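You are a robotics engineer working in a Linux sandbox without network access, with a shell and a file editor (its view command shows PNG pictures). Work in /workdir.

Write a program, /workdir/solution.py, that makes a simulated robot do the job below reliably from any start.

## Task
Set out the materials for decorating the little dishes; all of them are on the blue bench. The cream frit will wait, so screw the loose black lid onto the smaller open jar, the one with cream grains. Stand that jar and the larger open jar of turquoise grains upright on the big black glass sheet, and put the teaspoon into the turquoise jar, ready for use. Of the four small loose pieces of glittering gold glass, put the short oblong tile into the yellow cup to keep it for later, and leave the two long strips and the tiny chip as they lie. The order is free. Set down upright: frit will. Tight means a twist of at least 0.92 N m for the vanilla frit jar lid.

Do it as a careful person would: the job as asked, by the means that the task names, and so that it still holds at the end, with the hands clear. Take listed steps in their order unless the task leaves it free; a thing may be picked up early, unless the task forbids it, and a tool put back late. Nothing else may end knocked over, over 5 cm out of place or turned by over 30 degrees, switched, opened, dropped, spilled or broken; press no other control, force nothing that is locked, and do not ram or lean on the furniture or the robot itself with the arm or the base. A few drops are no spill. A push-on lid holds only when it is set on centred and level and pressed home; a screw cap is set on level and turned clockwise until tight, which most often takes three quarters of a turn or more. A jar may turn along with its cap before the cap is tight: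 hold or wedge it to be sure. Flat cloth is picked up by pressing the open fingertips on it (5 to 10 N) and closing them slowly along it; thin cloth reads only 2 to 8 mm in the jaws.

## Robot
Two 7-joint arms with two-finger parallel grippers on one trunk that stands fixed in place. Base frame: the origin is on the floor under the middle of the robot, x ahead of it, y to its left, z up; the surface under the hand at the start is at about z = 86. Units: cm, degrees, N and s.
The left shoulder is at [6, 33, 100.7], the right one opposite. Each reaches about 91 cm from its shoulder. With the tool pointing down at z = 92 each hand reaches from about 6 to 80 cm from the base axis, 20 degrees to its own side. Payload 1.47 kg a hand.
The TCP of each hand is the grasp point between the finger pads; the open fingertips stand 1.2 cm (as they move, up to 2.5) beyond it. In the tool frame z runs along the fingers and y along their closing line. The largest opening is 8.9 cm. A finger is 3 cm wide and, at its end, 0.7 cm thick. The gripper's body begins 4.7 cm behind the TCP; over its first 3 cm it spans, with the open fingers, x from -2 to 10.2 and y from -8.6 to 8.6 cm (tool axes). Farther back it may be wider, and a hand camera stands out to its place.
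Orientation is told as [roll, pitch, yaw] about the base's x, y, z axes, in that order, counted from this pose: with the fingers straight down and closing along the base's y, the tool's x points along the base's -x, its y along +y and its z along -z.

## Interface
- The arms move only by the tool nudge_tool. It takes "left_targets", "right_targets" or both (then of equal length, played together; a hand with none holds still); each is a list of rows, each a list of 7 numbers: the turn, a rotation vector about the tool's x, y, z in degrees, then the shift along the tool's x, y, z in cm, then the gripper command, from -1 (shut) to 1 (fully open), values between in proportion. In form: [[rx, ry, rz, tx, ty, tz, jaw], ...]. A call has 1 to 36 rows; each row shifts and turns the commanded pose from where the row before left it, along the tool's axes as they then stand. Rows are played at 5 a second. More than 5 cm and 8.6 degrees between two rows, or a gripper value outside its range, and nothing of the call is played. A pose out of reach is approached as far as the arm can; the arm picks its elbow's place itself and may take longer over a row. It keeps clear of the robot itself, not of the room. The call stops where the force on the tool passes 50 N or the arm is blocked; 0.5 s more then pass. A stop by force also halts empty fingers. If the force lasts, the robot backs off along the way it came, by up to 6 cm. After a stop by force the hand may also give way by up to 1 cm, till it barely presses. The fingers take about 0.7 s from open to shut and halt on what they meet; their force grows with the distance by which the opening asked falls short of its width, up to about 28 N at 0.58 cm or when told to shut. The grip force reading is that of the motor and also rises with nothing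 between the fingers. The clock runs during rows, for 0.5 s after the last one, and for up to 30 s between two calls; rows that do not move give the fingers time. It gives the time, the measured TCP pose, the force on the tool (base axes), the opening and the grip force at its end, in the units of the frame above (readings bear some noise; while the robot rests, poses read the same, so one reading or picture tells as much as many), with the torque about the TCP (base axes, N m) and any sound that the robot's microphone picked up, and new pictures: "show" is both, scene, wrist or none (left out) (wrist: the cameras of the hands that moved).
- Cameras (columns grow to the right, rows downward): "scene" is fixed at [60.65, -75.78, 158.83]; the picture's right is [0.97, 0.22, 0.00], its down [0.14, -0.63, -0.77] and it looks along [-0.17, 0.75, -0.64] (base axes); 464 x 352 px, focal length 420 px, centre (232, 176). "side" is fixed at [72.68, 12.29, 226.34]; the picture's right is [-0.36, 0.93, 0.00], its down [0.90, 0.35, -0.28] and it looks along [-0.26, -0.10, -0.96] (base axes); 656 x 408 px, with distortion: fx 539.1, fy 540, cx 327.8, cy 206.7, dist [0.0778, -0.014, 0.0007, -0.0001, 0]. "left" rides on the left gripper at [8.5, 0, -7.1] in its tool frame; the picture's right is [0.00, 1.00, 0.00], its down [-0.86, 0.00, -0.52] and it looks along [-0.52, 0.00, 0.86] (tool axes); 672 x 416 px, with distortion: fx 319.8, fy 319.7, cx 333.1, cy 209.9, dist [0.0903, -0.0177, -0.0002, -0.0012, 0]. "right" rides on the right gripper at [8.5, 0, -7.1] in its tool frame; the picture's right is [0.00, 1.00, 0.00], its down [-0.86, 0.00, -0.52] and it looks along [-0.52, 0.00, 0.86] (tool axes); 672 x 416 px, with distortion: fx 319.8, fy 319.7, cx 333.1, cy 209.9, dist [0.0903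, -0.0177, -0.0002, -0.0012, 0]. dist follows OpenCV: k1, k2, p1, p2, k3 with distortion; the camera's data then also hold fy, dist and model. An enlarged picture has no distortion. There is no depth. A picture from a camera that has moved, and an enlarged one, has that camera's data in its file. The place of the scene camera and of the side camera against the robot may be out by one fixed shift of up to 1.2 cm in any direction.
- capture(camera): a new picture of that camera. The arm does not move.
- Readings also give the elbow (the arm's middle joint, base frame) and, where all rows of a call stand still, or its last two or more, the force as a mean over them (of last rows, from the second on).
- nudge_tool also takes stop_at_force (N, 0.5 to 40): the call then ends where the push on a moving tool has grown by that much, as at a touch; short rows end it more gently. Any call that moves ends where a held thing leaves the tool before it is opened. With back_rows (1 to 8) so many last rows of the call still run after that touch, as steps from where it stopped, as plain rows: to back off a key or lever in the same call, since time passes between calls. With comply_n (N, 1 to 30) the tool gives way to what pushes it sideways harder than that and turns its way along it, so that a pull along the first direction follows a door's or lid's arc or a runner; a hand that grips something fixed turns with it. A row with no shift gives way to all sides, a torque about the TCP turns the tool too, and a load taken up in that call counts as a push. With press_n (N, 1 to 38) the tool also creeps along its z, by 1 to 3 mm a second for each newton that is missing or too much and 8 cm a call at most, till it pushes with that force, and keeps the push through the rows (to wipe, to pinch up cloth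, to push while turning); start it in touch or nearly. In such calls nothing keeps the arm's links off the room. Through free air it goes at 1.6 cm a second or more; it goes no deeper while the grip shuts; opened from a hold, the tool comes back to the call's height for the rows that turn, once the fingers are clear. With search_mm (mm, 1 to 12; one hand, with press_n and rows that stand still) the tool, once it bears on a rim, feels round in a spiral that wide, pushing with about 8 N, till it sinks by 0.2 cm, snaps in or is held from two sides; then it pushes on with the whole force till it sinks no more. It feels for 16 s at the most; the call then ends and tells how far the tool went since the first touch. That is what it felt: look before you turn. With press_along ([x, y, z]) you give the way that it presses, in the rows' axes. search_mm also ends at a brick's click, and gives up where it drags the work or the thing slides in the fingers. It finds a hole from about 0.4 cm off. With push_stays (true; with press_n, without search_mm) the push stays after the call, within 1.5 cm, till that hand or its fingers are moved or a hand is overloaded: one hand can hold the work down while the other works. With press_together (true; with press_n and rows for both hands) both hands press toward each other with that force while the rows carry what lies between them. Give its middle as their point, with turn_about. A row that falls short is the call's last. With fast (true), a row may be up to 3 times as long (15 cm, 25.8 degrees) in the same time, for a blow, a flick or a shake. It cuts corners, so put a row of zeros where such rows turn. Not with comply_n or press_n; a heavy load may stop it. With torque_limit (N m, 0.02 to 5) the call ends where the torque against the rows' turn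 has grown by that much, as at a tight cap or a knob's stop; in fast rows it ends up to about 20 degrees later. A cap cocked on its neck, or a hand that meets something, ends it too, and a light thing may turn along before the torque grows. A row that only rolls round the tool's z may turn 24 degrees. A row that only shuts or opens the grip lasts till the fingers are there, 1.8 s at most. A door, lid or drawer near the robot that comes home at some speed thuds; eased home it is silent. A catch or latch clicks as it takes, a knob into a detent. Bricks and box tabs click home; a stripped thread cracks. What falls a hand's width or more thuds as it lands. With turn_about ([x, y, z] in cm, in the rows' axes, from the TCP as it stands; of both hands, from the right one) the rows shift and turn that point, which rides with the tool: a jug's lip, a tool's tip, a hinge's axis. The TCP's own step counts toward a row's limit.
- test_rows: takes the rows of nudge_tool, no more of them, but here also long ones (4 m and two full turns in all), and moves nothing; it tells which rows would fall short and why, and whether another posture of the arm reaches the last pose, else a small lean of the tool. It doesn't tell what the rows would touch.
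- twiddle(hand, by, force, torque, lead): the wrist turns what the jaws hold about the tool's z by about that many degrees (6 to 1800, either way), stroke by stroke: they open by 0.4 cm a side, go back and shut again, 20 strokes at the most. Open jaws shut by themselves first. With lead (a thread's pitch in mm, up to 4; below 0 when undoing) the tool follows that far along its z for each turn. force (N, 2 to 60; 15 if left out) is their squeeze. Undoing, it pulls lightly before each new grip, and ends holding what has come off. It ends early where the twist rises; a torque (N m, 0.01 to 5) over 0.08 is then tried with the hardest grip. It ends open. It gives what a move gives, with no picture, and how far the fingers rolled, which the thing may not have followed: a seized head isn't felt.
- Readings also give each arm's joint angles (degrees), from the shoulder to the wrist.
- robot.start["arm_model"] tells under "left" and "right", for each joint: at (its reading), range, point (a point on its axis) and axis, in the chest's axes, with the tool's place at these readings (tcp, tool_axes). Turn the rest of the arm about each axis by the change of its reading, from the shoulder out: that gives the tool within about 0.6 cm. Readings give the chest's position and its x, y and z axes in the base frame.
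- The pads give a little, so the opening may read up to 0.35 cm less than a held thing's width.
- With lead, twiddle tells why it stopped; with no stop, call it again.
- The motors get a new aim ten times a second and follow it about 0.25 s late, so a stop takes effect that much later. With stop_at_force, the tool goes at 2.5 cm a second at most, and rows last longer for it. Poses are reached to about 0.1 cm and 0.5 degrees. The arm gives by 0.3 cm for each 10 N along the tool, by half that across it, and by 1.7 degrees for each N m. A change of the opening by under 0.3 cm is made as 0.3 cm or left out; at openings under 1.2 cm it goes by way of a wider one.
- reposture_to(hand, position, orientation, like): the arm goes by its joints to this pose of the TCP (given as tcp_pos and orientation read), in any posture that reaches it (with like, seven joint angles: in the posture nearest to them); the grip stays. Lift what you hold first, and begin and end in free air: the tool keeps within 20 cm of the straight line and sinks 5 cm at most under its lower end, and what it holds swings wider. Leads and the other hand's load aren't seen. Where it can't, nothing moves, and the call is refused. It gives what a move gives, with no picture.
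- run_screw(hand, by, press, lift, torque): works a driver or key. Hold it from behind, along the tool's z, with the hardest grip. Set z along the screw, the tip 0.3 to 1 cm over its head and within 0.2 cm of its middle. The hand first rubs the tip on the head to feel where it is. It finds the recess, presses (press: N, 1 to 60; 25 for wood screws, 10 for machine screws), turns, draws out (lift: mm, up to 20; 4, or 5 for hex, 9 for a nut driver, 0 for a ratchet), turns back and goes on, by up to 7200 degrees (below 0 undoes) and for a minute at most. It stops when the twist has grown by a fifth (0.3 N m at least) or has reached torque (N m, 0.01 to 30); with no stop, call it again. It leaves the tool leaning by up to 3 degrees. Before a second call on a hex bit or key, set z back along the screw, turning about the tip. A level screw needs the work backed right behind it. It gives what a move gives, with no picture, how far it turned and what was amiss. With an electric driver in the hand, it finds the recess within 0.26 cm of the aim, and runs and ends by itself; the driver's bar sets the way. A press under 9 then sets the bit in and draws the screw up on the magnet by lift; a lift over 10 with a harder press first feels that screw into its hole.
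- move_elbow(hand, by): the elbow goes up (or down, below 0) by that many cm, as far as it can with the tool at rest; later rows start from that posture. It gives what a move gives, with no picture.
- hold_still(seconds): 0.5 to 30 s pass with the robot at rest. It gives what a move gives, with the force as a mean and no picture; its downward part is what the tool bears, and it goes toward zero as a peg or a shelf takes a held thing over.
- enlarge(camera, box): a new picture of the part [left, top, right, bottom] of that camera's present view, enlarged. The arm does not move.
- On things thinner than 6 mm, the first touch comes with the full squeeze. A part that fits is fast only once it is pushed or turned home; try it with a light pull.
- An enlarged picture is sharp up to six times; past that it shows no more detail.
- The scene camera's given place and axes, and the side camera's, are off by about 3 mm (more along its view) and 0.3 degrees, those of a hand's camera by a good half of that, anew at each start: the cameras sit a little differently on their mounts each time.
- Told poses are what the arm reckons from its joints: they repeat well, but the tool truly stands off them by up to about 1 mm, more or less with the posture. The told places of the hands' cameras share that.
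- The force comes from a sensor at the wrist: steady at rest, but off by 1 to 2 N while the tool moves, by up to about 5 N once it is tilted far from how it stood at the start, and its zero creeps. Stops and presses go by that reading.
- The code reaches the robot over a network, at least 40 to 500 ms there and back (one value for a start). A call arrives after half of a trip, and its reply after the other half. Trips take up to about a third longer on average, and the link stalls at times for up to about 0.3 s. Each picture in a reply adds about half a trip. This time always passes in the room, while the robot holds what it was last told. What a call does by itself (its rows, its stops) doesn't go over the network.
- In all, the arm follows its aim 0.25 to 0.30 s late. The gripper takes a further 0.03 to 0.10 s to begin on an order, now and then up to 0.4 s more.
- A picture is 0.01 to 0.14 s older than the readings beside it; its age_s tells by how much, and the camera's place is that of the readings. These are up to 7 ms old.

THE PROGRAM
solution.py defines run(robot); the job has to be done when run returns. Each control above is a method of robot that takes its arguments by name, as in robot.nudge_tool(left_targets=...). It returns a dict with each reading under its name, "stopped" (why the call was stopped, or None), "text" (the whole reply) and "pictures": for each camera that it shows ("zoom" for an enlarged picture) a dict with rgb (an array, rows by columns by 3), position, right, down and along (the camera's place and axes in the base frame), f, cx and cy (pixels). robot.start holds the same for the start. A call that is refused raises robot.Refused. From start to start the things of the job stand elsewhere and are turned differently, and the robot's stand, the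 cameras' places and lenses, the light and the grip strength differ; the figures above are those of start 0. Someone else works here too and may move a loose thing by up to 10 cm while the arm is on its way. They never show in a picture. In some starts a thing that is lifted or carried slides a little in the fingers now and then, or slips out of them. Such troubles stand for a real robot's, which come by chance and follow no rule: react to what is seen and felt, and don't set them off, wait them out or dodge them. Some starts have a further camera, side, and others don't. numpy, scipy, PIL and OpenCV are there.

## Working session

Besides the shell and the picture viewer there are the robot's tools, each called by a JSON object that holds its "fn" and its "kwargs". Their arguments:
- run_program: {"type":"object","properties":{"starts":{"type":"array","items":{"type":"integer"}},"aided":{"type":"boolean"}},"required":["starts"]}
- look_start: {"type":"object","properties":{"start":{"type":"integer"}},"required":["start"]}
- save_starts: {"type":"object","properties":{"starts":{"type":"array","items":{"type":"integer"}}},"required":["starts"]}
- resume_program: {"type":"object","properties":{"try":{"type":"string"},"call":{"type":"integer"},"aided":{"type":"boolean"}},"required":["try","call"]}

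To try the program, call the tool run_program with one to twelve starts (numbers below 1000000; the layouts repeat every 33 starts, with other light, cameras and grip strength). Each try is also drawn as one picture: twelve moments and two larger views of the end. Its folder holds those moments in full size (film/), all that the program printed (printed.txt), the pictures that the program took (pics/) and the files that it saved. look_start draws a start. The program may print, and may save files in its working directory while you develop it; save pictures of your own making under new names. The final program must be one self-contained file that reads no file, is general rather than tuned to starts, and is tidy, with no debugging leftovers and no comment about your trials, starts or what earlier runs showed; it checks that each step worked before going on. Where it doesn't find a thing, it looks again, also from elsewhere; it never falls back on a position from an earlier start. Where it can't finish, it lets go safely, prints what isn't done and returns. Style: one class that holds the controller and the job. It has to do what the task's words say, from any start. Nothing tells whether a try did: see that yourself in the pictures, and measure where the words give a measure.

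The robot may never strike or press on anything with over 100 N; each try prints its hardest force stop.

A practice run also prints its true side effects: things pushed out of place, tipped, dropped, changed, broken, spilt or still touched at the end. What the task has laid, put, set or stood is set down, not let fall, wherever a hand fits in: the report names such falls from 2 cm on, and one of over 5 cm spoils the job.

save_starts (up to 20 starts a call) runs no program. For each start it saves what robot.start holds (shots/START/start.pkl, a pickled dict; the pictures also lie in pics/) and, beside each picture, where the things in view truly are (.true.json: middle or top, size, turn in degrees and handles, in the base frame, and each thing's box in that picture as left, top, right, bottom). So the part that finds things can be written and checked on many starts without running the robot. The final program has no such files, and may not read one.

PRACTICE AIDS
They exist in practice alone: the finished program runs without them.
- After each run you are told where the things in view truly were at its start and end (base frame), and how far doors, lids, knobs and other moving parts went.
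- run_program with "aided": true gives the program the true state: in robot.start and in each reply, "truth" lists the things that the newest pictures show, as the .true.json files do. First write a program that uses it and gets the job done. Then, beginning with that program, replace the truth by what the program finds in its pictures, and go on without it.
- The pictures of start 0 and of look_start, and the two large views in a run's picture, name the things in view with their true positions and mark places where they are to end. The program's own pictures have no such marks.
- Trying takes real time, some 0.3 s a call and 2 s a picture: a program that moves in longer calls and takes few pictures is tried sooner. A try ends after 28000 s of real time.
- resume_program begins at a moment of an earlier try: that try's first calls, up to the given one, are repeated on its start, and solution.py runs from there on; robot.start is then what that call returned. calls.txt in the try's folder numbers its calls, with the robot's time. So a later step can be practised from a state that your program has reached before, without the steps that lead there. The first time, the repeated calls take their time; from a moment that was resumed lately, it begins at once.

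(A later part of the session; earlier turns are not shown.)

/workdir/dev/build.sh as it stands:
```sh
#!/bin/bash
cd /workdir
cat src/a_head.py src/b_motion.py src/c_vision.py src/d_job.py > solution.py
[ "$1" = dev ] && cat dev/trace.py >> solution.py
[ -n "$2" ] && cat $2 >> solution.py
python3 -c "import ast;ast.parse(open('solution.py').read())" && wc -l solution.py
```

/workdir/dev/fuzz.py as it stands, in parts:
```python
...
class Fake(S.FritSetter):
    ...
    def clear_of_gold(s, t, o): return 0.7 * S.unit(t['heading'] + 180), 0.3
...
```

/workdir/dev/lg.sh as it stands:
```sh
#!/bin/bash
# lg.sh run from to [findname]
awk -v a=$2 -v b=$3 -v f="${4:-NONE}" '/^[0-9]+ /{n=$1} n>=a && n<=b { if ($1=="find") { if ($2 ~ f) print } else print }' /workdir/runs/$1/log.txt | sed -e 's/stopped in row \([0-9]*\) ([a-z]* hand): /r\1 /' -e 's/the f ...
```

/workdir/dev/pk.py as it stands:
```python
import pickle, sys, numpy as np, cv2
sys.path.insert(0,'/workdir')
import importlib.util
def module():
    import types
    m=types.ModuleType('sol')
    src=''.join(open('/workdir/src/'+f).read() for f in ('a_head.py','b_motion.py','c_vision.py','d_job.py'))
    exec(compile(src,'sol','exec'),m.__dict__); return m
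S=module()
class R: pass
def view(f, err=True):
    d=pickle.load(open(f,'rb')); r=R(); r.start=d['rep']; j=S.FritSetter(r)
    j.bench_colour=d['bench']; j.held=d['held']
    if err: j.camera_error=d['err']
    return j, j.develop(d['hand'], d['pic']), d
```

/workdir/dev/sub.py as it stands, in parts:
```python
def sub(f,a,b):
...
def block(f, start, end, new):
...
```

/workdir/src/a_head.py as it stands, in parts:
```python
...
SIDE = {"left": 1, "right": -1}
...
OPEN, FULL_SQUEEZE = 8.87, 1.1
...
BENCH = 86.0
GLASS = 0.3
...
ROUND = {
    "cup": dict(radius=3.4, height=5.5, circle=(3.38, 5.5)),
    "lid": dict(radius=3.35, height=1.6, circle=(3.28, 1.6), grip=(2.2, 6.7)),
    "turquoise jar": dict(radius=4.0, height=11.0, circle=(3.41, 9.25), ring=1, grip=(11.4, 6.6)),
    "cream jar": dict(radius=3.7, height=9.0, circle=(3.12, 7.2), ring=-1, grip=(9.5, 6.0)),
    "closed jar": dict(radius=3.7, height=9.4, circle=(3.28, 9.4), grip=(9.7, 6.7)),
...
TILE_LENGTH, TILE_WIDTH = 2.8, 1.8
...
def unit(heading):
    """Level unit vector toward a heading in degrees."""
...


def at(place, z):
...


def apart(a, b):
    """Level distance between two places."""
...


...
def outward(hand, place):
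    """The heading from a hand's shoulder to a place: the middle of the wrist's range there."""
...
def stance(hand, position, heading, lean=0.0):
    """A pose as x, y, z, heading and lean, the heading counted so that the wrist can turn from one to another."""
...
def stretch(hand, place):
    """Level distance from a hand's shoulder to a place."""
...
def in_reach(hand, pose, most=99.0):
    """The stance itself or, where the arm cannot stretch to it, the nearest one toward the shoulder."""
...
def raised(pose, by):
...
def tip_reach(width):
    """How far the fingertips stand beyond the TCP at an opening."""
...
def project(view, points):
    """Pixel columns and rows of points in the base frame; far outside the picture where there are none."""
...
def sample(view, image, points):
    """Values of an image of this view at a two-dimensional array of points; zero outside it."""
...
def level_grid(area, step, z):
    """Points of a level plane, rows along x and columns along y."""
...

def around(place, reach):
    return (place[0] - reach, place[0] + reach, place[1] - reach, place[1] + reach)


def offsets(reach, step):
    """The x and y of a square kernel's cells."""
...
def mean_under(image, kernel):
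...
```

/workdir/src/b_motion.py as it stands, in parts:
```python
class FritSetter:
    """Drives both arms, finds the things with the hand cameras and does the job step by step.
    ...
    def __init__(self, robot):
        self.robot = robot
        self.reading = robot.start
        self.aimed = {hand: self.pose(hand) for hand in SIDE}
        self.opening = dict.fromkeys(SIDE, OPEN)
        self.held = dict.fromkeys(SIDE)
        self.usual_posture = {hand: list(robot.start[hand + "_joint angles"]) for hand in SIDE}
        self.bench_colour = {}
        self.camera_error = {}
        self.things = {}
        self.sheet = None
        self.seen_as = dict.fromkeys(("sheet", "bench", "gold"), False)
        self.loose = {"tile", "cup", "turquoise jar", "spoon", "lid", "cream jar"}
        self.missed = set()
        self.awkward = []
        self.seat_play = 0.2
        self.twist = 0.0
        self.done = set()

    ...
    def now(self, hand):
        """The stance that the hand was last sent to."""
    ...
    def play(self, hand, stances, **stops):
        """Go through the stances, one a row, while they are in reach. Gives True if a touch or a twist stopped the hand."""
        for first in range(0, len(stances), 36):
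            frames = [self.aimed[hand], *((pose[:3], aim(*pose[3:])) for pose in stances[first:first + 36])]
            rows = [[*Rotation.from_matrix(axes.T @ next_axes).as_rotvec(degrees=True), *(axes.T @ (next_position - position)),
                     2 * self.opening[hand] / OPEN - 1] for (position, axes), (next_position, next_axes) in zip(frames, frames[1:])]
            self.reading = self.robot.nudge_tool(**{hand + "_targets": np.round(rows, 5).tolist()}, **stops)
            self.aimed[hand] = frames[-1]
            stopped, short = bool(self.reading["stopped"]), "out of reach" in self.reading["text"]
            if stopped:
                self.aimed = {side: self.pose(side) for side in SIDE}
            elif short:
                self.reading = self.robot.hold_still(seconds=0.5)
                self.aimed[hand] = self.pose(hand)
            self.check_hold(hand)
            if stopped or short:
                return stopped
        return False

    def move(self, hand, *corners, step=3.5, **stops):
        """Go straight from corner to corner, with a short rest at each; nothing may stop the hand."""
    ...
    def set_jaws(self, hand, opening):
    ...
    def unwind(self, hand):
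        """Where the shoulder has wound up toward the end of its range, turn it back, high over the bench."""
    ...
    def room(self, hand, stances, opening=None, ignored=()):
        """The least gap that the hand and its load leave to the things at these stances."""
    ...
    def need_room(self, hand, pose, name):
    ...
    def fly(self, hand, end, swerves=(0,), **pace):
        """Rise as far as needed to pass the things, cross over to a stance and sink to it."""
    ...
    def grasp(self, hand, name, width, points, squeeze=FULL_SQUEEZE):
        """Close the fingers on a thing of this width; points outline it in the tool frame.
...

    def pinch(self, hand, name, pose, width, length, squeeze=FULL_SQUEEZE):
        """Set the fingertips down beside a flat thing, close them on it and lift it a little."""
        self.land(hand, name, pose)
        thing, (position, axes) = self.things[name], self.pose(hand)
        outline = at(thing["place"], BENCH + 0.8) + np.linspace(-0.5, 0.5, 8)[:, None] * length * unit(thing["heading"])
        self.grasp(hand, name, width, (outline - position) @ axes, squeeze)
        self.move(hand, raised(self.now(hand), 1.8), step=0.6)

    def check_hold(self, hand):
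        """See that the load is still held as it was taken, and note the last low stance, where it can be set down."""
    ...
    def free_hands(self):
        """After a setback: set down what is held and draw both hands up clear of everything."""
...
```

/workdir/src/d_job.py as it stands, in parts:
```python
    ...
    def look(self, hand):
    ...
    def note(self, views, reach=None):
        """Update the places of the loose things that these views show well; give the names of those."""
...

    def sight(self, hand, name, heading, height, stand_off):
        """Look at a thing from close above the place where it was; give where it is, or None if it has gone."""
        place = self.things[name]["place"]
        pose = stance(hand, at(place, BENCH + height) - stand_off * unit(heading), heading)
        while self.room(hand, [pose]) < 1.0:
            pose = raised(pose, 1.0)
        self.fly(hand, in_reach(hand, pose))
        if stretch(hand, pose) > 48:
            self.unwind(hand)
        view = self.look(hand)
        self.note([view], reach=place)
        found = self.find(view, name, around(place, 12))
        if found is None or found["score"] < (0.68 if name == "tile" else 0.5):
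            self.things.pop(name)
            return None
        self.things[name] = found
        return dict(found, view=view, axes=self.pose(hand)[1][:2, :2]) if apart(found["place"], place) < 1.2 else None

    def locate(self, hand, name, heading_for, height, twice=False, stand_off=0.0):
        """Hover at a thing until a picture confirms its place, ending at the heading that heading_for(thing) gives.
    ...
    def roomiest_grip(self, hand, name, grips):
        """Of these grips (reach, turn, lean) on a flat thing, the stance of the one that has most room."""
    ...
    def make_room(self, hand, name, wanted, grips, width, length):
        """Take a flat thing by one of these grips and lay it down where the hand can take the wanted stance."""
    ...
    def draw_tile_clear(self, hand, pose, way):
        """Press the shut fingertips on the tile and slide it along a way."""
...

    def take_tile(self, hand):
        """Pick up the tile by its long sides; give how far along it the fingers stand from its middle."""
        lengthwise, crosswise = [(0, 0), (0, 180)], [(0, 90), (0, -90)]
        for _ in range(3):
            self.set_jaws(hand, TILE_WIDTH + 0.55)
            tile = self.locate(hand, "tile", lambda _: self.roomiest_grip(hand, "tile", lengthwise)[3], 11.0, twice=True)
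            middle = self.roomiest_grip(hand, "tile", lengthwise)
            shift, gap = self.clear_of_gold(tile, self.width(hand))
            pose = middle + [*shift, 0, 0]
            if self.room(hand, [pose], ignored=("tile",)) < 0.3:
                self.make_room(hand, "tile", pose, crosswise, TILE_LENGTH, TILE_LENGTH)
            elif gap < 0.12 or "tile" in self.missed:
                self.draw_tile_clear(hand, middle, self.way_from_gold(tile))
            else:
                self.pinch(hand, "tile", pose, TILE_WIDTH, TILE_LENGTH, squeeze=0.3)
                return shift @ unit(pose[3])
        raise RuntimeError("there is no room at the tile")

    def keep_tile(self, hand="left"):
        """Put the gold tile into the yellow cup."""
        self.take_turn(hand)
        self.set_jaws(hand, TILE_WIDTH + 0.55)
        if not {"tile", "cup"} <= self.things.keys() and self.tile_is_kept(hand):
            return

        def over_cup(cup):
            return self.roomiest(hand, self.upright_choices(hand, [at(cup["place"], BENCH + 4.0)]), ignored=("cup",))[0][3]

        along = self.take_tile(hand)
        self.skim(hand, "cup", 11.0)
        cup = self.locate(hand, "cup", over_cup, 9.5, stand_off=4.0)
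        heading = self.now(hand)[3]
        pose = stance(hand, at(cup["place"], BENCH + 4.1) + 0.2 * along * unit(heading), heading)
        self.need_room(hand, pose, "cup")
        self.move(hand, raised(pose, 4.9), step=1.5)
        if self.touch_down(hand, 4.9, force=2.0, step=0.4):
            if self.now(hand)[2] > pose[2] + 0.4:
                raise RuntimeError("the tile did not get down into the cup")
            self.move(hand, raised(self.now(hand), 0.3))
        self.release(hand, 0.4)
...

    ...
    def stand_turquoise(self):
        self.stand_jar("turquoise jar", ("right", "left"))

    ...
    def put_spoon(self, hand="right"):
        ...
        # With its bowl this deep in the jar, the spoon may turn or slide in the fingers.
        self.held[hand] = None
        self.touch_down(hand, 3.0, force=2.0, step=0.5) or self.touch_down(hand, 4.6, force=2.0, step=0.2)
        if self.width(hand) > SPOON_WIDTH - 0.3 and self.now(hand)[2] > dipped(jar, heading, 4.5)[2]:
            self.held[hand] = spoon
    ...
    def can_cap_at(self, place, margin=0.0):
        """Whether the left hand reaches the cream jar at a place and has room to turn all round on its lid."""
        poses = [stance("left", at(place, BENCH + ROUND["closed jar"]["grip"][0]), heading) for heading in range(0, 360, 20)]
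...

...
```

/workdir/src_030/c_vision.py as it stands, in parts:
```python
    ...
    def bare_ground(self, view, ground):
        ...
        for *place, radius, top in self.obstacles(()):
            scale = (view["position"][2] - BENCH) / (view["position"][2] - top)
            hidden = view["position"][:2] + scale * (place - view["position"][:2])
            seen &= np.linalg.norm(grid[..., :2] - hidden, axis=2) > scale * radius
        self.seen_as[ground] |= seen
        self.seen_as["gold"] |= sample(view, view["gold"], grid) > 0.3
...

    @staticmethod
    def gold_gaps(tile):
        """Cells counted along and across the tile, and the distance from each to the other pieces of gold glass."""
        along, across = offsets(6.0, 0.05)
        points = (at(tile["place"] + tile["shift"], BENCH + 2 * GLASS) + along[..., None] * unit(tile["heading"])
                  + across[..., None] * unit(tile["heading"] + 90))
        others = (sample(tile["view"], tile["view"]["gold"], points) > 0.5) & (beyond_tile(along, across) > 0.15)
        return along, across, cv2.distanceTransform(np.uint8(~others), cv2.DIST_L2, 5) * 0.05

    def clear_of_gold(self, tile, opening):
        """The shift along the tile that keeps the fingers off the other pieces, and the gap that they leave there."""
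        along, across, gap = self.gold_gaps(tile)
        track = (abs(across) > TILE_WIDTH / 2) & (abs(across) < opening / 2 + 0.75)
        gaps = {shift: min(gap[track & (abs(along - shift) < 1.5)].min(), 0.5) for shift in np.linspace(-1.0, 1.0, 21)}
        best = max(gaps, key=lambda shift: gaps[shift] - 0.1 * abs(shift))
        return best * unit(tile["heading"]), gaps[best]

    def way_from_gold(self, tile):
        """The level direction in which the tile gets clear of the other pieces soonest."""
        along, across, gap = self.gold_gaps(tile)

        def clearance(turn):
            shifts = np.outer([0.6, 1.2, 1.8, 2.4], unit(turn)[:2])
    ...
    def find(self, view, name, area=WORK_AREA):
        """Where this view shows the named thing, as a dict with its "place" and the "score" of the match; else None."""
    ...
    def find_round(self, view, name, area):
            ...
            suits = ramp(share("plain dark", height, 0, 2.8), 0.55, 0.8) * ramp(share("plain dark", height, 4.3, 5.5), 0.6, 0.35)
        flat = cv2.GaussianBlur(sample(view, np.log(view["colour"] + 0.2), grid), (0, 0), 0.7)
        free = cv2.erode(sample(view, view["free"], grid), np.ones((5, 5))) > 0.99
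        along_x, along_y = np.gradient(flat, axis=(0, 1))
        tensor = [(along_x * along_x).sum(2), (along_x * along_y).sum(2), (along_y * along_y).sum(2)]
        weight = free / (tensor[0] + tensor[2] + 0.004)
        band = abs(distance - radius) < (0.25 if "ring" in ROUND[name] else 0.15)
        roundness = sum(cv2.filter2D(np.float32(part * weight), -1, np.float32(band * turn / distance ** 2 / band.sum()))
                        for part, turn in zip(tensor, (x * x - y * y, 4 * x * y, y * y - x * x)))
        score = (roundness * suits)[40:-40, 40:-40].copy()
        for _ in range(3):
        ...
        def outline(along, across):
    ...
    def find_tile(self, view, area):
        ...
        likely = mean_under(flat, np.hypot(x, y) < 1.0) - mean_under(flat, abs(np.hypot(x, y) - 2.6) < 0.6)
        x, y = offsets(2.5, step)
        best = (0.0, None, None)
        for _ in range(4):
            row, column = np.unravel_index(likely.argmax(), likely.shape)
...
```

```bash
cd /workdir; cp -r src src_033; cat dev/sub.py; cat > /tmp/e.py <<'E'
import sys; sys.path.insert(0,'dev')
from sub import *
sub(A,'''def around(place, reach):''','''def edge_slant(view, grid, faint):
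    """Cosine and sine of twice the angle in which the colour changes at each point of a level grid; less if it is faint."""
    flat = cv2.GaussianBlur(sample(view, np.log(view["colour"] + 0.2), grid), (0, 0), 0.7)
    free = cv2.erode(sample(view, view["free"], grid), np.ones((5, 5))) > 0.99
    x, y = np.gradient(flat, axis=(0, 1))
    weight = free / ((x * x + y * y).sum(2) + faint)
    return np.float32([(x * x - y * y).sum(2) * weight, (2 * x * y).sum(2) * weight])


def around(place, reach):''')
sub(C,'''        flat = cv2.GaussianBlur(sample(view, np.log(view["colour"] + 0.2), grid), (0, 0), 0.7)
        free = cv2.erode(sample(view, view["free"], grid), np.ones((5, 5))) > 0.99
        along_x, along_y = np.gradient(flat, axis=(0, 1))
        tensor = [(along_x * along_x).sum(2), (along_x * along_y).sum(2), (along_y * along_y).sum(2)]
        weight = free / (tensor[0] + tensor[2] + 0.004)
        band = abs(distance - radius) < (0.25 if "ring" in ROUND[name] else 0.15)
        roundness = sum(cv2.filter2D(np.float32(part * weight), -1, np.float32(band * turn / distance ** 2 / band.sum()))
                        for part, turn in zip(tensor, (x * x - y * y, 4 * x * y, y * y - x * x)))
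''','''        band = abs(distance - radius) < (0.25 if "ring" in ROUND[name] else 0.15)
        roundness = sum(cv2.filter2D(part, -1, np.float32(band * turn / distance ** 2 / band.sum()))
                        for part, turn in zip(edge_slant(view, grid, 0.004), (x * x - y * y, 2 * x * y)))
''')
s=open(C).read()
s+='''
    @staticmethod
    def match_outline(views, place, top, width, faint=0.0002):
        """The level oblong of the tile's length and this width whose edges these views agree on best."""
        step = 0.06
        grid = level_grid(around(place, 7.0), step, top)
        slant = np.mean([edge_slant(view, grid, faint) for view in views], axis=0)
        x, y = offsets(1.9, step)
        matches = []
        for heading in range(0, 180, 4):
            c, s, _ = unit(heading)
            along, across = x * c + y * s, y * c - x * s
            crosswise = np.float32(np.tensordot(unit(2 * heading)[:2], slant, 1))
            rim = abs(np.maximum(abs(along) - TILE_LENGTH / 2, abs(across) - width / 2)) < 0.07
            ends = abs(across) < max(width / 2 - 0.1, 0.1)
            edges = np.array([mean_under(sign * crosswise, rim & part & (side * axis > 0)) for side in (1, -1)
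                              for sign, part, axis in ((1, ends, along), (-1, abs(along) < TILE_LENGTH / 2 - 0.1, across))])
            score = (edges.mean(axis=0) + edges.min(axis=0)) / 2
            cell = np.unravel_index(score.argmax(), score.shape)
            matches.append(dict(place=np.float64(grid[cell][:2]), heading=heading, width=width, score=score[cell]))
        return max(matches, key=lambda match: match["score"])
'''
open(C,'w').write(s)
E
python3 /tmp/e.py; cat > dev/v3.py <<'E'
import sys,time; sys.path.insert(0,'dev')
from pk import *
V={t:view(f'runs/034_start4/{t}_left.pkl')[1] for t in ['e0','e1','e2','e3','e4','e5','f0','f1','f2','f3','f4']}
for faint in (0.00005,0.0002,0.0008):
  for g in (['e0','e1','e2','e3','e4','e5'],['f0','f1','f2','f3','f4']):
    t0=time.time()
    print(faint,g[0],[ (np.round(m['place'],1).tolist(),m['heading'],round(float(m['score']),2)) for top,w in ((86.3,1.8),(86.6,1.8),(86.9,1.8),(87.8,.3),(88.1,.3)) for m in [S.FritSetter.match_outline([V[t] for t in g],(66.8,9.6),top,w,faint)]],round(time.time()-t0,1))
E
python3 dev/v3.py
```

```text
def sub(f,a,b):
    f='/workdir/'+f; s=open(f).read(); assert s.count(a)==1,(f,a,s.count(a)); open(f,'w').write(s.replace(a,b))
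A,B,C,D='src/a_head.py','src/b_motion.py','src/c_vision.py','src/d_job.py'
def block(f, start, end, new):
    f='/workdir/'+f; s=open(f).read(); a=s.index(start); b=s.index(end, a); open(f,'w').write(s[:a]+new+s[b:])
5e-05 e0 [([69.8, 6.6], 128, 0.24), ([65.9, 8.4], 20, 0.25), ([66.1, 8.4], 20, 0.2), ([71.7, 13.2], 0, 0.19), ([67.1, 12.9], 0, 0.16)] 2.2
5e-05 f0 [([68.4, 8.8], 60, 0.28), ([68.4, 8.9], 68, 0.37), ([68.7, 8.8], 64, 0.45), ([71.7, 13.2], 0, 0.16), ([62.4, 11.8], 0, 0.16)] 2.2
0.0002 e0 [([69.8, 6.6], 128, 0.23), ([65.9, 8.4], 20, 0.23), ([70.0, 6.7], 132, 0.19), ([71.7, 13.2], 0, 0.16), ([71.4, 9.1], 0, 0.14)] 2.0
0.0002 f0 [([68.4, 8.8], 60, 0.26), ([68.4, 8.9], 68, 0.34), ([68.7, 8.8], 64, 0.43), ([61.8, 10.8], 0, 0.13), ([70.0, 8.0], 64, 0.15)] 1.7
0.0008 e0 [([69.8, 6.6], 128, 0.19), ([69.6, 6.4], 128, 0.18), ([71.7, 12.5], 88, 0.16), ([62.1, 11.8], 0, 0.1), ([71.4, 9.1], 0, 0.1)] 1.7
0.0008 f0 [([66.5, 7.3], 44, 0.24), ([68.6, 8.8], 68, 0.3), ([68.7, 8.8], 64, 0.39), ([62.1, 7.6], 0, 0.1), ([70.0, 8.0], 64, 0.12)] 1.7
```

```bash
cd /workdir; cat > /tmp/e.py <<'E'
import sys; sys.path.insert(0,'dev')
from sub import *
block(C,'''            crosswise = np.float32(np.tensordot''','''            score = (edges.mean''','''            crosswise = np.float32(np.tensordot(unit(2 * heading)[:2], slant, 1))
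            long_side = (abs(across - width / 2) < 0.07) & (abs(along) < TILE_LENGTH / 2 - 0.1)
            end = (abs(along - TILE_LENGTH / 2) < 0.07) & (abs(across) < max(width / 2 - 0.1, 0.1))
            edges = np.array([mean_under(sign * crosswise, part[::way, ::way])
                              for sign, part in ((-1, long_side), (1, end)) for way in (1, -1)])
''')
E
python3 /tmp/e.py; python3 dev/v3.py
```

```text
5e-05 e0 [([69.8, 6.6], 128, 0.24), ([65.9, 8.4], 20, 0.25), ([66.1, 8.4], 20, 0.2), ([67.9, 9.0], 68, 0.31), ([67.8, 9.1], 68, 0.46)] 1.9
5e-05 f0 [([68.4, 8.8], 60, 0.28), ([68.4, 8.9], 68, 0.37), ([68.7, 8.8], 64, 0.45), ([69.6, 8.2], 72, 0.3), ([69.9, 6.0], 128, 0.34)] 1.9
0.0002 e0 [([69.8, 6.6], 128, 0.23), ([65.9, 8.4], 20, 0.23), ([70.0, 6.7], 132, 0.19), ([67.9, 9.0], 68, 0.29), ([67.8, 9.1], 68, 0.45)] 1.9
0.0002 f0 [([68.4, 8.8], 60, 0.26), ([68.4, 8.9], 68, 0.34), ([68.7, 8.8], 64, 0.43), ([69.6, 8.2], 72, 0.28), ([69.9, 6.0], 128, 0.29)] 1.9
0.0008 e0 [([69.8, 6.6], 128, 0.19), ([69.6, 6.4], 128, 0.18), ([71.7, 12.5], 88, 0.16), ([67.9, 9.1], 68, 0.26), ([67.8, 9.1], 68, 0.42)] 1.9
0.0008 f0 [([66.5, 7.3], 44, 0.24), ([68.6, 8.8], 68, 0.3), ([68.7, 8.8], 64, 0.39), ([69.6, 8.2], 72, 0.24), ([69.9, 6.0], 128, 0.22)] 1.9
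```

```bash
cd /workdir; cat > /tmp/e.py <<'E'
import sys; sys.path.insert(0,'dev')
from sub import *
sub(C,'def match_outline(views, place, top, width, faint=0.0002):','def match_outline(views, place, top, width):')
sub(C,'edge_slant(view, grid, faint) for view','edge_slant(view, grid, 0.0005) for view')
sub(B,'''        self.missed = set()
''','''        self.missed = set()
        self.fell = {}
''')
sub(B,'''            self.held[hand] = None
            raise RuntimeError(f"the {held['name']} slipped out of the fingers")''','''            self.held[hand] = None
            self.fell[held["name"]] = pose[:2]
            raise RuntimeError(f"the {held['name']} slipped out of the fingers")''')
sub(B,'''    def pinch(self, hand, name, pose, width, length, squeeze=FULL_SQUEEZE):''','''    def pinch(self, hand, name, pose, width, length, squeeze=FULL_SQUEEZE, lift=1.8):''')
sub(B,'''        self.move(hand, raised(self.now(hand), 1.8), step=0.6)

    def check_hold''','''        self.move(hand, raised(self.now(hand), lift), step=lift / 3)

    def check_hold''')
sub(D,'''    def sight(self, hand, name, heading, height, stand_off):
        """Look at a thing from close above the place where it was; give where it is, or None if it has gone."""
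        place = self.things[name]["place"]
        pose = stance(hand, at(place, BENCH + height) - stand_off * unit(heading), heading)
        while self.room(hand, [pose]) < 1.0:
            pose = raised(pose, 1.0)
        self.fly(hand, in_reach(hand, pose))
        if stretch(hand, pose) > 48:
            self.unwind(hand)
        view = self.look(hand)
        self.note([view], reach=place)
''','''    def look_at(self, hand, place, heading, height, stand_off=0.0):
        """Take a view from close above a place, and note the things around it."""
        pose = stance(hand, at(place, BENCH + height) - stand_off * unit(heading), heading)
        while self.room(hand, [pose]) < 1.0:
            pose = raised(pose, 1.0)
        self.fly(hand, in_reach(hand, pose))
        if stretch(hand, pose) > 48:
            self.unwind(hand)
        view = self.look(hand)
        self.note([view], reach=place)
        return view

    def sight(self, hand, name, heading, height, stand_off):
        """Look at the place where a thing was; give where it is, or None if it has gone."""
        place = self.things[name]["place"]
        view = self.look_at(hand, place, heading, height, stand_off)
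''')
block(D,'    def take_tile(self, hand):','    def keep_tile(','''    def locate_tile(self, hand, grips):
        """Find the tile by its gold face or, if it has fallen on that face or on its edge, by its outline."""
        try:
            return self.locate(hand, "tile", lambda _: self.roomiest_grip(hand, "tile", grips)[3], 11.0, twice=True)
        except RuntimeError:
            if "tile" not in self.fell:
                raise
        place = self.fell["tile"]
        views = [self.look_at(hand, place, outward(hand, place) + turn, 11.0) for turn in range(-150, 151, 60)]
        tile = max((self.match_outline(views, place, BENCH + layers * GLASS + height, width) for layers in range(3)
                    for height, width in itertools.permutations((GLASS, TILE_WIDTH))), key=lambda match: match["score"])
        if tile["score"] < 0.3:
            raise RuntimeError("the fallen tile is nowhere to be seen")
        self.things["tile"] = dict(tile, view=views[-1], shift=0.0)
        self.fell["tile"] = tile["place"]
        self.fly(hand, raised(self.roomiest_grip(hand, "tile", grips), 8.5))
        return self.things["tile"]

    def take_tile(self, hand):
        """Pick up the tile by its long sides; give how far along it the fingers stand from its middle."""
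        lengthwise, crosswise = [(0, 0), (0, 180)], [(0, 90), (0, -90)]
        for _ in range(3):
            self.set_jaws(hand, TILE_WIDTH + 0.55)
            tile = self.locate_tile(hand, lengthwise)
            middle = self.roomiest_grip(hand, "tile", lengthwise)
            if tile.get("width") == GLASS:
                self.take_standing_tile(hand, raised(middle, 3 * GLASS))
                return 0.0
            shift, gap = self.clear_of_gold(tile, self.width(hand))
            pose = middle + [*shift, 0, 0]
            if self.room(hand, [pose], ignored=("tile",)) < 0.3:
                self.make_room(hand, "tile", pose, crosswise, TILE_LENGTH, TILE_LENGTH)
            elif gap < 0.12 or "tile" in self.missed:
                self.draw_tile_clear(hand, middle, self.way_from_gold(tile))
            else:
                self.pinch(hand, "tile", pose, TILE_WIDTH, TILE_LENGTH, squeeze=0.3, lift=0.9)
                return shift @ unit(pose[3])
        raise RuntimeError("there is no room at the tile")

    def take_standing_tile(self, hand, pose):
        """Take the tile by its faces, with the fingertips above the other pieces."""
        self.need_room(hand, pose, "tile")
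        self.move(hand, raised(pose, 2.0), step=1.2)
        self.move(hand, pose, step=0.3, stop_at_force=3.0)
        self.grasp(hand, "tile", GLASS, [[0.0, 0.0, tip_reach(GLASS) + 3 * GLASS]])
        self.move(hand, raised(self.now(hand), 0.9), step=0.3)

''')
E
python3 /tmp/e.py; awk 'length>130{print FILENAME": "FNR": "length}' src/*.py
cat > dev/x_fell.py <<'E'


_run = run
def run(robot):
    init = FritSetter.__init__
    def patched(s, r):
        init(s, r)
        s.opening["left"] = s.width("left")
        s.fell["tile"] = np.array([66.8, 9.6])
        s.camera_error["left"] = np.zeros(2)
    FritSetter.__init__ = patched
    def only(s):
        s.note([s.look(h) for h in SIDE])
        for _ in range(4):
            try:
                s.keep_tile(); print("kept"); break
            except Exception as e:
                print("Setback", e); s.free_hands()
    FritSetter.run = only
    _run(robot)
E
dev/build.sh dev dev/x_fell.py; cat runs/034_start4/calls.txt | tail -30
```

```text
src/b_motion.py: 52: 132
1424 solution.py
21 61.4 s nudge_tool
22 62.4 s nudge_tool
23 64.0 s nudge_tool
24 64.1 s capture
25 66.1 s nudge_tool
26 66.2 s capture
27 68.1 s nudge_tool
28 68.2 s capture
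29 70.6 s nudge_tool
30 70.7 s capture
31 72.8 s nudge_tool
32 72.8 s capture
33 75.1 s nudge_tool
34 75.2 s capture
35 76.4 s nudge_tool
36 78.8 s nudge_tool
37 81.1 s nudge_tool
38 83.7 s nudge_tool
39 84.9 s nudge_tool
40 86.1 s nudge_tool
41 87.3 s nudge_tool
42 87.4 s capture
43 89.5 s nudge_tool
44 89.5 s capture
45 92.0 s nudge_tool
46 92.1 s capture
47 94.0 s nudge_tool
48 94.0 s capture
49 96.1 s nudge_tool
50 96.2 s capture
```

{"fn": "resume_program", "kwargs": {"try": "034_start4", "call": 21}}

```text
start 4: the program ran to its end; ended at 231 s after 66 calls; force stops 0; side effects: none; picture: runs/035_start4/film.png
truly, at the start (base frame, cm): dichroic glass tile middle [66.3, 8.7, 86.4], turned -123.0 degrees; frit cup middle [39.7, 39.8, 88.8], turned -20.0 degrees; vanilla frit jar middle [41.1, -13.9, 90.5], turned -24.0 degrees; big black glass sheet middle [66.4, -5.7, 86.1], turned -90.0 degrees; turquoise frit jar middle [46.2, -34.0, 91.5], turned 44.0 degrees; teaspoon middle [45.6, -47.3, 86.7], turned -17.0 degrees; vanilla frit jar lid middle [41.0, 9.0, 86.8], turned -90.0 degrees; wide dichroic glass strip middle [63.5, 7.9, 86.4], turned 129.0 degrees; small dichroic glass chip middle [66.3, 6.7, 86.4], turned 166.0 degrees; thin dichroic glass strip middle [67.5, 6.5, 86.4], turned 45.0 degrees
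truly, at the end (base frame, cm): dichroic glass tile middle [39.8, 40.1, 87.2], turned -108.0 degrees; frit cup middle [39.7, 39.8, 88.8], turned -20.0 degrees; vanilla frit jar middle [41.1, -13.9, 90.5], turned -24.0 degrees; big black glass sheet middle [66.4, -5.7, 86.1], turned -90.0 degrees; turquoise frit jar middle [46.2, -34.0, 91.5], turned 44.0 degrees; teaspoon middle [45.6, -47.3, 86.7], turned -17.0 degrees; vanilla frit jar lid middle [41.0, 9.0, 86.8], turned -90.0 degrees; clear glass strip middle [65.0, 54.5, 86.9], turned -87.0 degrees; gridded cutting board middle [67.0, 54.5, 86.4], turned -90.0 degrees; black glass square middle [58.5, -62.5, 86.1], turned -89.0 degrees; wide dichroic glass strip middle [63.5, 7.9, 86.4], turned 129.0 degrees; fused white glass blank middle [57.2, -75.5, 86.3], turned -92.0 degrees; clear glass square middle [58.5, -50.5, 86.1], turned -93.0 degrees; thin dichroic glass strip middle [67.5, 6.5, 86.4], turned 45.0 degrees
kept
```

{"fn": "resume_program", "kwargs": {"try": "034_start4", "call": 49}}

```text
start 4: the program ran to its end; ended at 440 s after 139 calls; force stops 0; side effects: dichro thin tipped; dichro thin was pushed out of place; picture: runs/036_start4/film.png
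truly, at the start (base frame, cm): dichroic glass tile middle [66.3, 8.7, 86.4], turned -123.0 degrees; frit cup middle [39.7, 39.8, 88.8], turned -20.0 degrees; vanilla frit jar middle [41.1, -13.9, 90.5], turned -24.0 degrees; big black glass sheet middle [66.4, -5.7, 86.1], turned -90.0 degrees; turquoise frit jar middle [46.2, -34.0, 91.5], turned 44.0 degrees; teaspoon middle [45.6, -47.3, 86.7], turned -17.0 degrees; vanilla frit jar lid middle [41.0, 9.0, 86.8], turned -90.0 degrees; wide dichroic glass strip middle [63.5, 7.9, 86.4], turned 129.0 degrees; small dichroic glass chip middle [66.3, 6.7, 86.4], turned 166.0 degrees; thin dichroic glass strip middle [67.5, 6.5, 86.4], turned 45.0 degrees
truly, at the end (base frame, cm): dichroic glass tile middle [39.5, 40.2, 86.5], turned -118.0 degrees; frit cup middle [39.6, 39.9, 88.8], turned -20.0 degrees; vanilla frit jar middle [41.1, -13.9, 90.5], turned -24.0 degrees; big black glass sheet middle [66.4, -5.7, 86.1], turned -90.0 degrees; turquoise frit jar middle [46.2, -34.0, 91.5], turned 44.0 degrees; teaspoon middle [45.6, -47.3, 86.7], turned -17.0 degrees; vanilla frit jar lid middle [41.0, 9.0, 86.8], turned -90.0 degrees; clear glass strip middle [65.0, 54.5, 86.9], turned -87.0 degrees; gridded cutting board middle [67.0, 54.5, 86.4], turned -90.0 degrees; black glass square middle [58.5, -62.5, 86.1], turned -89.0 degrees; wide dichroic glass strip middle [63.4, 8.0, 86.4], turned 129.0 degrees; fused white glass blank middle [57.2, -75.5, 86.3], turned -92.0 degrees; clear glass square middle [58.5, -50.5, 86.1], turned -93.0 degrees
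kept
```

```bash
cd /workdir; W=170 dev/lg.sh 036_start4 1 139 'tile' | grep -v "surveys\|L>s\|look_at" | head -70
```

```text
1 only CAP 
2 only CAP 
        find tile None
        find tile {'place': [66.19, 5.67], 'heading': 47.66, 'score': 0.75}
3 101.6 take_turn>to_viewpoint>fly r n2 p=[36.01,-61.94,119.95] o=[0.2,0.0,45.2] F=[0.1,0.3,-0.6] M=[-0.05,0.02,0.0] w=8.88 g=0.1 q7=94 
4 102.6 only>keep_tile>set_jaws l n2 p=[67.96,8.98,96.99] o=[0.0,-0.1,-123.1] F=[0.2,-0.4,0.3] M=[0.06,0.04,0.0] w=2.41 g=0.1 q7=82 
        find tile None
     | left hand out of reach, approached as far as the arm can: row 1
        find tile None
        find tile {'place': [42.3, 43.16], 'heading': 86.5, 'score': 0.63}
        find tile None
        find tile None
        find tile None
        find tile None
        find tile {'place': [42.19, 42.53], 'heading': 87.79, 'score': 0.66}
        find tile None
        find tile None
        find tile None
        find tile {'place': [42.24, 44.04], 'heading': 91.76, 'score': 0.66}
        find tile None
        find tile None
        find tile {'place': [42.26, 43.98], 'heading': 91.4, 'score': 0.68}
        find tile None
        find tile {'place': [41.93, 43.98], 'heading': 89.92, 'score': 0.78}
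        find tile None
     | left hand out of reach, approached as far as the arm can: row 1
61 259.4 take_tile>locate_tile>fly l n10 p=[68.59,8.65,97.2] o=[0.1,0.2,-112.3] F=[0.0,-0.1,0.6] M=[0.02,0.01,-0.01] w=2.41 g=0.0 q7=79 
62 260.7 take_tile>draw_tile_clear>set_jaws l n2 p=[68.59,8.65,97.2] o=[0.2,0.2,-112.3] F=[0.1,0.1,0.4] M=[-0.01,0.01,-0.02] w=0.0 g=22.7 q7=79 
63 262.9 take_tile>draw_tile_clear>land l n8 p=[68.47,8.94,90.55] o=[0.1,0.2,-112.3] F=[0.0,-0.1,0.3] M=[0.03,0.01,0.0] w=0.0 g=22.6 q7=76 
64 264.1 take_tile>draw_tile_clear>land l n3 p=[68.48,8.95,90.57] o=[0.2,0.2,-112.3] F=[0.0,-0.3,0.2] M=[0.04,0.0,-0.01] w=0.0 g=22.8 q7=76 
65 267.1 draw_tile_clear>land>touch_down l n17 p=[68.51,8.9,89.32] o=[0.1,0.1,-112.3] F=[0.2,-0.1,1.1] M=[0.01,0.03,-0.01] w=0.0 g=22.0 q7=76 STOP r12 touch
66 270.9 keep_tile>take_tile>draw_tile_clear l n16 p=[67.48,11.26,89.01] o=[0.3,0.1,-112.3] F=[1.0,-1.5,3.8] M=[-0.01,0.02,0.0] w=0.0 g=21.6 q7=73 
67 272.6 keep_tile>take_tile>draw_tile_clear l n5 p=[67.5,11.32,90.87] o=[-0.2,0.2,-112.2] F=[0.0,-0.1,0.5] M=[0.01,0.0,-0.01] w=0.0 g=22.9 q7=74 
68 274.0 keep_tile>take_tile>set_jaws l n2 p=[67.49,11.31,90.86] o=[-0.2,0.2,-112.2] F=[-0.1,-0.2,0.2] M=[0.03,-0.01,-0.01] w=2.41 g=0.1 q7=74 
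        find tile None
        find tile {'place': [41.87, 43.31], 'heading': 96.17, 'score': 0.77}
        find tile None
        find tile None
        find tile None
        find tile None
82 315.5 to_viewpoint>fly>lift_elbow l n0 p=[35.13,11.87,127.15] o=[0.3,0.1,0.0] F=[0.2,0.0,0.3] M=[0.01,0.03,-0.01] w=2.41 g=0.0 q7=-138 
     | left hand out of reach, approached as far as the arm can: row 1
        find tile {'place': [41.67, 43.73], 'heading': 89.38, 'score': 0.64}
        find tile None
        find tile None
        find tile None
92 347.3 to_viewpoint>fly>lift_elbow l n0 p=[35.14,11.88,127.21] o=[0.4,0.0,0.0] F=[0.2,-0.3,0.0] M=[0.06,0.03,-0.01] w=2.41 g=0.2 q7=-137 
     | left hand out of reach, approached as far as the arm can: row 1
        find tile {'place': [42.05, 43.54], 'heading': 87.4, 'score': 0.71}
        find tile None
        find tile None
99 364.3 to_viewpoint>fly>lift_elbow l n0 p=[35.08,11.97,127.17] o=[0.1,0.2,0.2] F=[0.5,-0.5,0.5] M=[0.08,0.07,-0.01] w=2.41 g=0.0 q7=-134 
     | left hand out of reach, approached as far as the arm can: row 1
        find tile {'place': [42.11, 43.16], 'heading': 92.07, 'score': 0.71}
        find tile None
        find tile {'place': [41.96, 44.22], 'heading': 90.33, 'score': 0.75}
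        find tile None
     | left hand out of reach, approached as far as the arm can: row 1
121 407.5 take_tile>locate_tile>fly l n11 p=[67.71,10.91,97.01] o=[-0.2,0.3,-119.7] F=[0.4,-0.8,0.6] M=[0.12,0.05,0.0] w=2.41 g=0.0 q7=66 
122 409.9 take_tile>pinch>land l n9 p=[67.94,11.4,90.09] o=[-0.3,0.3,-119.7] F=[0.4,-0.6,0.4] M=[0.1,0.06,-0.01] w=2.41 g=0.0 q7=62 
123 411.1 take_tile>pinch>land l n3 p=[67.95,11.42,90.11] o=[-0.3,0.3,-119.7] F=[0.4,-0.4,0.7] M=[0.07,0.06,-0.01] w=2.41 g=0.0 q7=62 
124 414.1 pinch>land>touch_down l n17 p=[67.98,11.39,88.81] o=[-0.3,0.2,-119.7] F=[0.5,-0.4,0.9] M=[0.07,0.12,-0.01] w=2.41 g=0.1 q7=62 STOP r12 touch
125 415.1 pinch>grasp>set_jaws l n2 p=[67.99,11.38,88.82] o=[0.0,-0.1,-119.7] F=[0.8,-0.3,0.3] M=[0.05,0.12,0.0] w=1.82 g=6.4 q7=62 
126 415.9 take_tile>pinch>grasp l n1 p=[68.0,11.39,88.82] o=[0.0,-0.1,-119.7] F=[0.5,-0.6,0.4] M=[0.1,0.06,0.0] w=1.82 g=7.6 q7=62 
127 417.6 keep_tile>take_tile>pinch l n5 p=[67.97,11.42,89.68] o=[0.0,-0.1,-119.7] F=[0.4,-0.6,0.3] M=[0.09,0.06,-0.01] w=1.82 g=7.0 q7=62 
128 419.0 keep_tile>skim>lift_elbow l n0 p=[67.97,11.39,89.7] o=[0.1,-0.1,-119.7] F=[0.6,-0.5,0.2] M=[0.1,0.09,-0.01] w=1.82 g=7.4 q7=74 
     | left hand out of reach, approached as far as the arm can: row 1
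129 425.4 only>keep_tile>skim l n29 p=[48.46,30.95,89.6] o=[0.0,-0.1,-119.7] F=[0.5,-0.5,0.5] M=[0.08,0.08,0.0] w=1.82 g=6.8 q7=64 
132 429.7 only>keep_tile l n4 p=[39.57,40.12,94.94] o=[0.1,-0.1,-118.4] F=[0.7,-0.6,0.4] M=[0.09,0.09,0.0] w=1.82 g=6.7 q7=60 
133 433.0 only>keep_tile>touch_down l n13 p=[39.6,40.03,89.99] o=[0.0,-0.1,-118.3] F=[0.6,-0.4,0.6] M=[0.08,0.08,0.0] w=1.82 g=6.5 q7=60 
```

View /workdir/runs/036_start4/film.png

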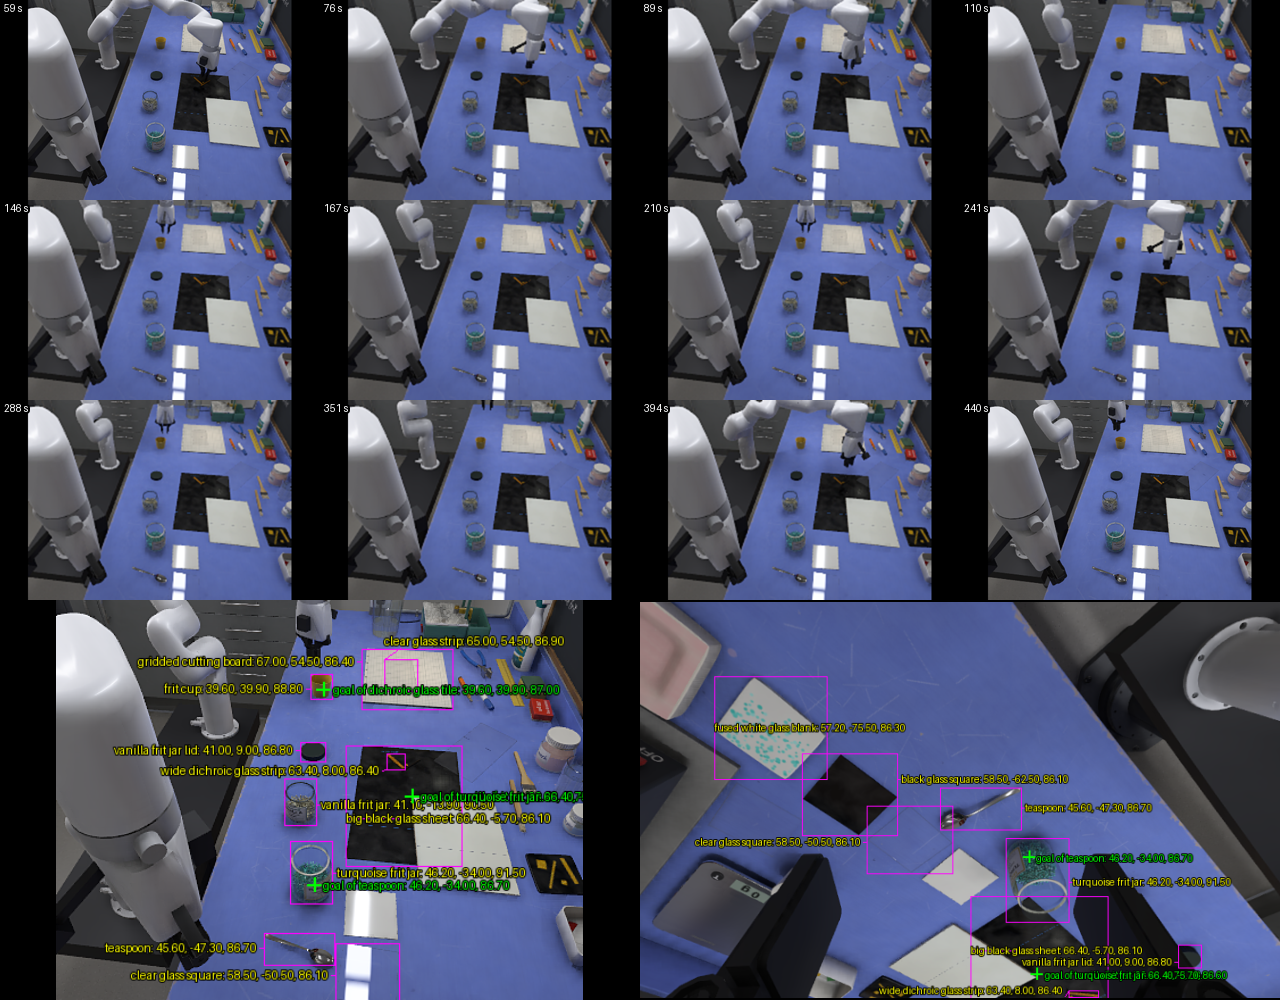

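```bash
cd /workdir; ls runs/036_start4/*.pkl | tail -22 | xargs -n1 basename | tr '\n' ' '; cat > dev/v1.py <<'E'
import sys; sys.path.insert(0,'dev')
from pk import *
ims=[]
for t in sys.argv[2:]:
    j,v,d=view(f'runs/{sys.argv[1]}/v{t}_left.pkl')
    u,w=S.project(v,np.array([[67.9,9.0,86.5]])); u=int(u[0]); w=int(w[0])
    im=np.pad(v['rgb'],((250,250),(250,250),(0,0)))[w+250-130:w+250+130,u+250-150:u+250+150]
    im=np.uint8(255*(im/255)**0.7)
    ims.append(cv2.resize(im,None,fx=1.3,fy=1.3,interpolation=cv2.INTER_CUBIC))
cv2.imwrite('/tmp/o.png',np.hstack(ims)[...,::-1])
E
python3 dev/v1.py 036_start4 060 120 118 116
```

```text
v076_left.pkl v078_left.pkl v081_left.pkl v084_left.pkl v086_left.pkl v088_left.pkl v091_left.pkl v094_left.pkl v096_left.pkl v098_left.pkl v101_left.pkl v103_left.pkl v105_left.pkl v107_left.pkl v110_left.pkl v112_left.pkl v114_left.pkl v116_left.pkl v118_left.pkl v120_left.pkl v131_left.pkl v139_left.pkl 
```

View /tmp/o.png

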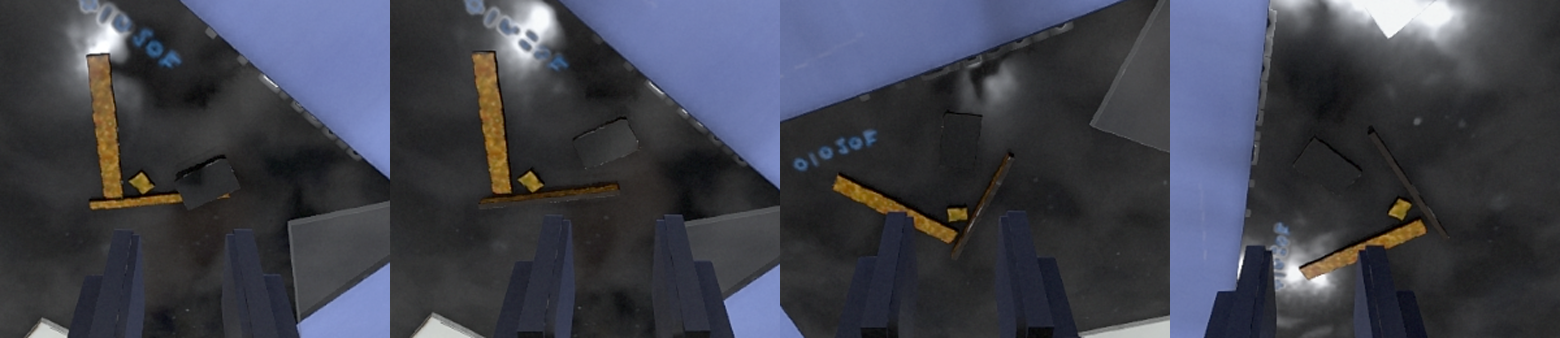

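```bash
cd /workdir; cat > /tmp/e.py <<'E'
import sys; sys.path.insert(0,'dev')
from sub import *
sub(A,'''def around(place, reach):''','''def hidden(view, grid, place, radius, z):
    """Which points of a grid on the bench lie behind a level disc in this view."""
    scale = (view["position"][2] - BENCH) / (view["position"][2] - z)
    centre = view["position"][:2] + scale * (place - view["position"][:2])
    return np.linalg.norm(grid[..., :2] - centre, axis=2) < scale * radius


def around(place, reach):''')
sub(C,'''            scale = (view["position"][2] - BENCH) / (view["position"][2] - top)
            hidden = view["position"][:2] + scale * (place - view["position"][:2])
            seen &= np.linalg.norm(grid[..., :2] - hidden, axis=2) > scale * radius
''','''            seen &= ~hidden(view, grid, place, radius, top)
''')
sub(C,'''        x, y = offsets(2.5, step)
        best = (0.0, None, None)
''','''        if "cup" in self.things:
            for z in np.linspace(BENCH, BENCH + ROUND["cup"]["height"], 4):
                likely[hidden(view, coarse, self.things["cup"]["place"], ROUND["cup"]["radius"], z)] = 0
        x, y = offsets(2.5, step)
        best = (0.0, None, None)
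''')
sub(B,'''            rows = [[*Rotation.from_matrix(axes.T @ next_axes).as_rotvec(degrees=True), *(axes.T @ (next_position - position)),
                     2 * self.opening[hand] / OPEN - 1] for (position, axes), (next_position, next_axes) in zip(frames, frames[1:])]
''','''            rows = [[*Rotation.from_matrix(axes.T @ next_axes).as_rotvec(degrees=True),
                     *(axes.T @ (next_position - position)), 2 * self.opening[hand] / OPEN - 1]
                    for (position, axes), (next_position, next_axes) in zip(frames, frames[1:])]
''')
E
python3 /tmp/e.py; awk 'length>130{print FILENAME": "FNR": "length}' src/*.py; ls dev
cat > dev/v4.py <<'E'
import sys,glob,types; sys.path.insert(0,'dev')
from pk import *
import pk
from multiprocessing import Pool
old=types.ModuleType('old'); exec(compile(''.join(open('/workdir/src_033/'+f).read() for f in ('a_head.py','b_motion.py','c_vision.py','d_job.py')),'old','exec'),old.__dict__)
def one(f):
    j,v,d=view(f); r=R(); r.start=d['rep']; o=old.FritSetter(r); out=[]
    for n in ('cup','lid','turquoise jar','cream jar','tile'):
        a,b=j.find(v,n),o.find(v,n)
        if n=='cup' and a and a['score']>0.55: j.things['cup']=a
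        if (a is None)!=(b is None) or (a and (S.apart(a['place'],b['place'])>0.02 or abs(a['score']-b['score'])>0.01)):
            out.append((f[5:],n,a and (np.round(a['place'],1).tolist(),round(a['score'],2)),b and (np.round(b['place'],1).tolist(),round(b['score'],2)),'cup' in j.things and np.round(j.things['cup']['place'],1).tolist()))
    return out
cv2.setNumThreads(1)
fs=sorted(glob.glob('runs/036_start4/v*.pkl'))[:30]+[f for r in sorted(glob.glob('runs/032_*')) for f in sorted(glob.glob(r+'/v*.pkl'))[:6]]
with Pool(4) as p:
    for o in p.imap(one,fs):
        for x in o: print(x)
print(len(fs))
E
time python3 dev/v4.py
```

```text
all.txt
base.py
build.sh
common.py
crop.py
e1.py
e2.py
e3.py
e4.py
e5.py
e6.py
e7.py
fstat.py
fuzz.py
holds.py
inj.py
kin.py
lg.sh
m.py
mont.py
pk.py
spn.py
st.py
stress.py
sub.py
trace.py
v1.py
v2.py
v3.py
vis.py
vt.py
vv.py
x_bring.py
x_edge.py
x_elbow.py
x_fell.py
x_hold.py
x_seat.py
x_sheet.py
x_spoon.py
x_tile.py
('032_start149/v025_left.pkl', 'tile', None, ([46.4, 34.9], 0.67), [46.3, 34.7])
('032_start152/v025_left.pkl', 'tile', None, ([55.8, 31.0], 0.67), [56.0, 31.2])
102
real	1m34.105s
user	3m1.989s
sys	0m4.195s
```

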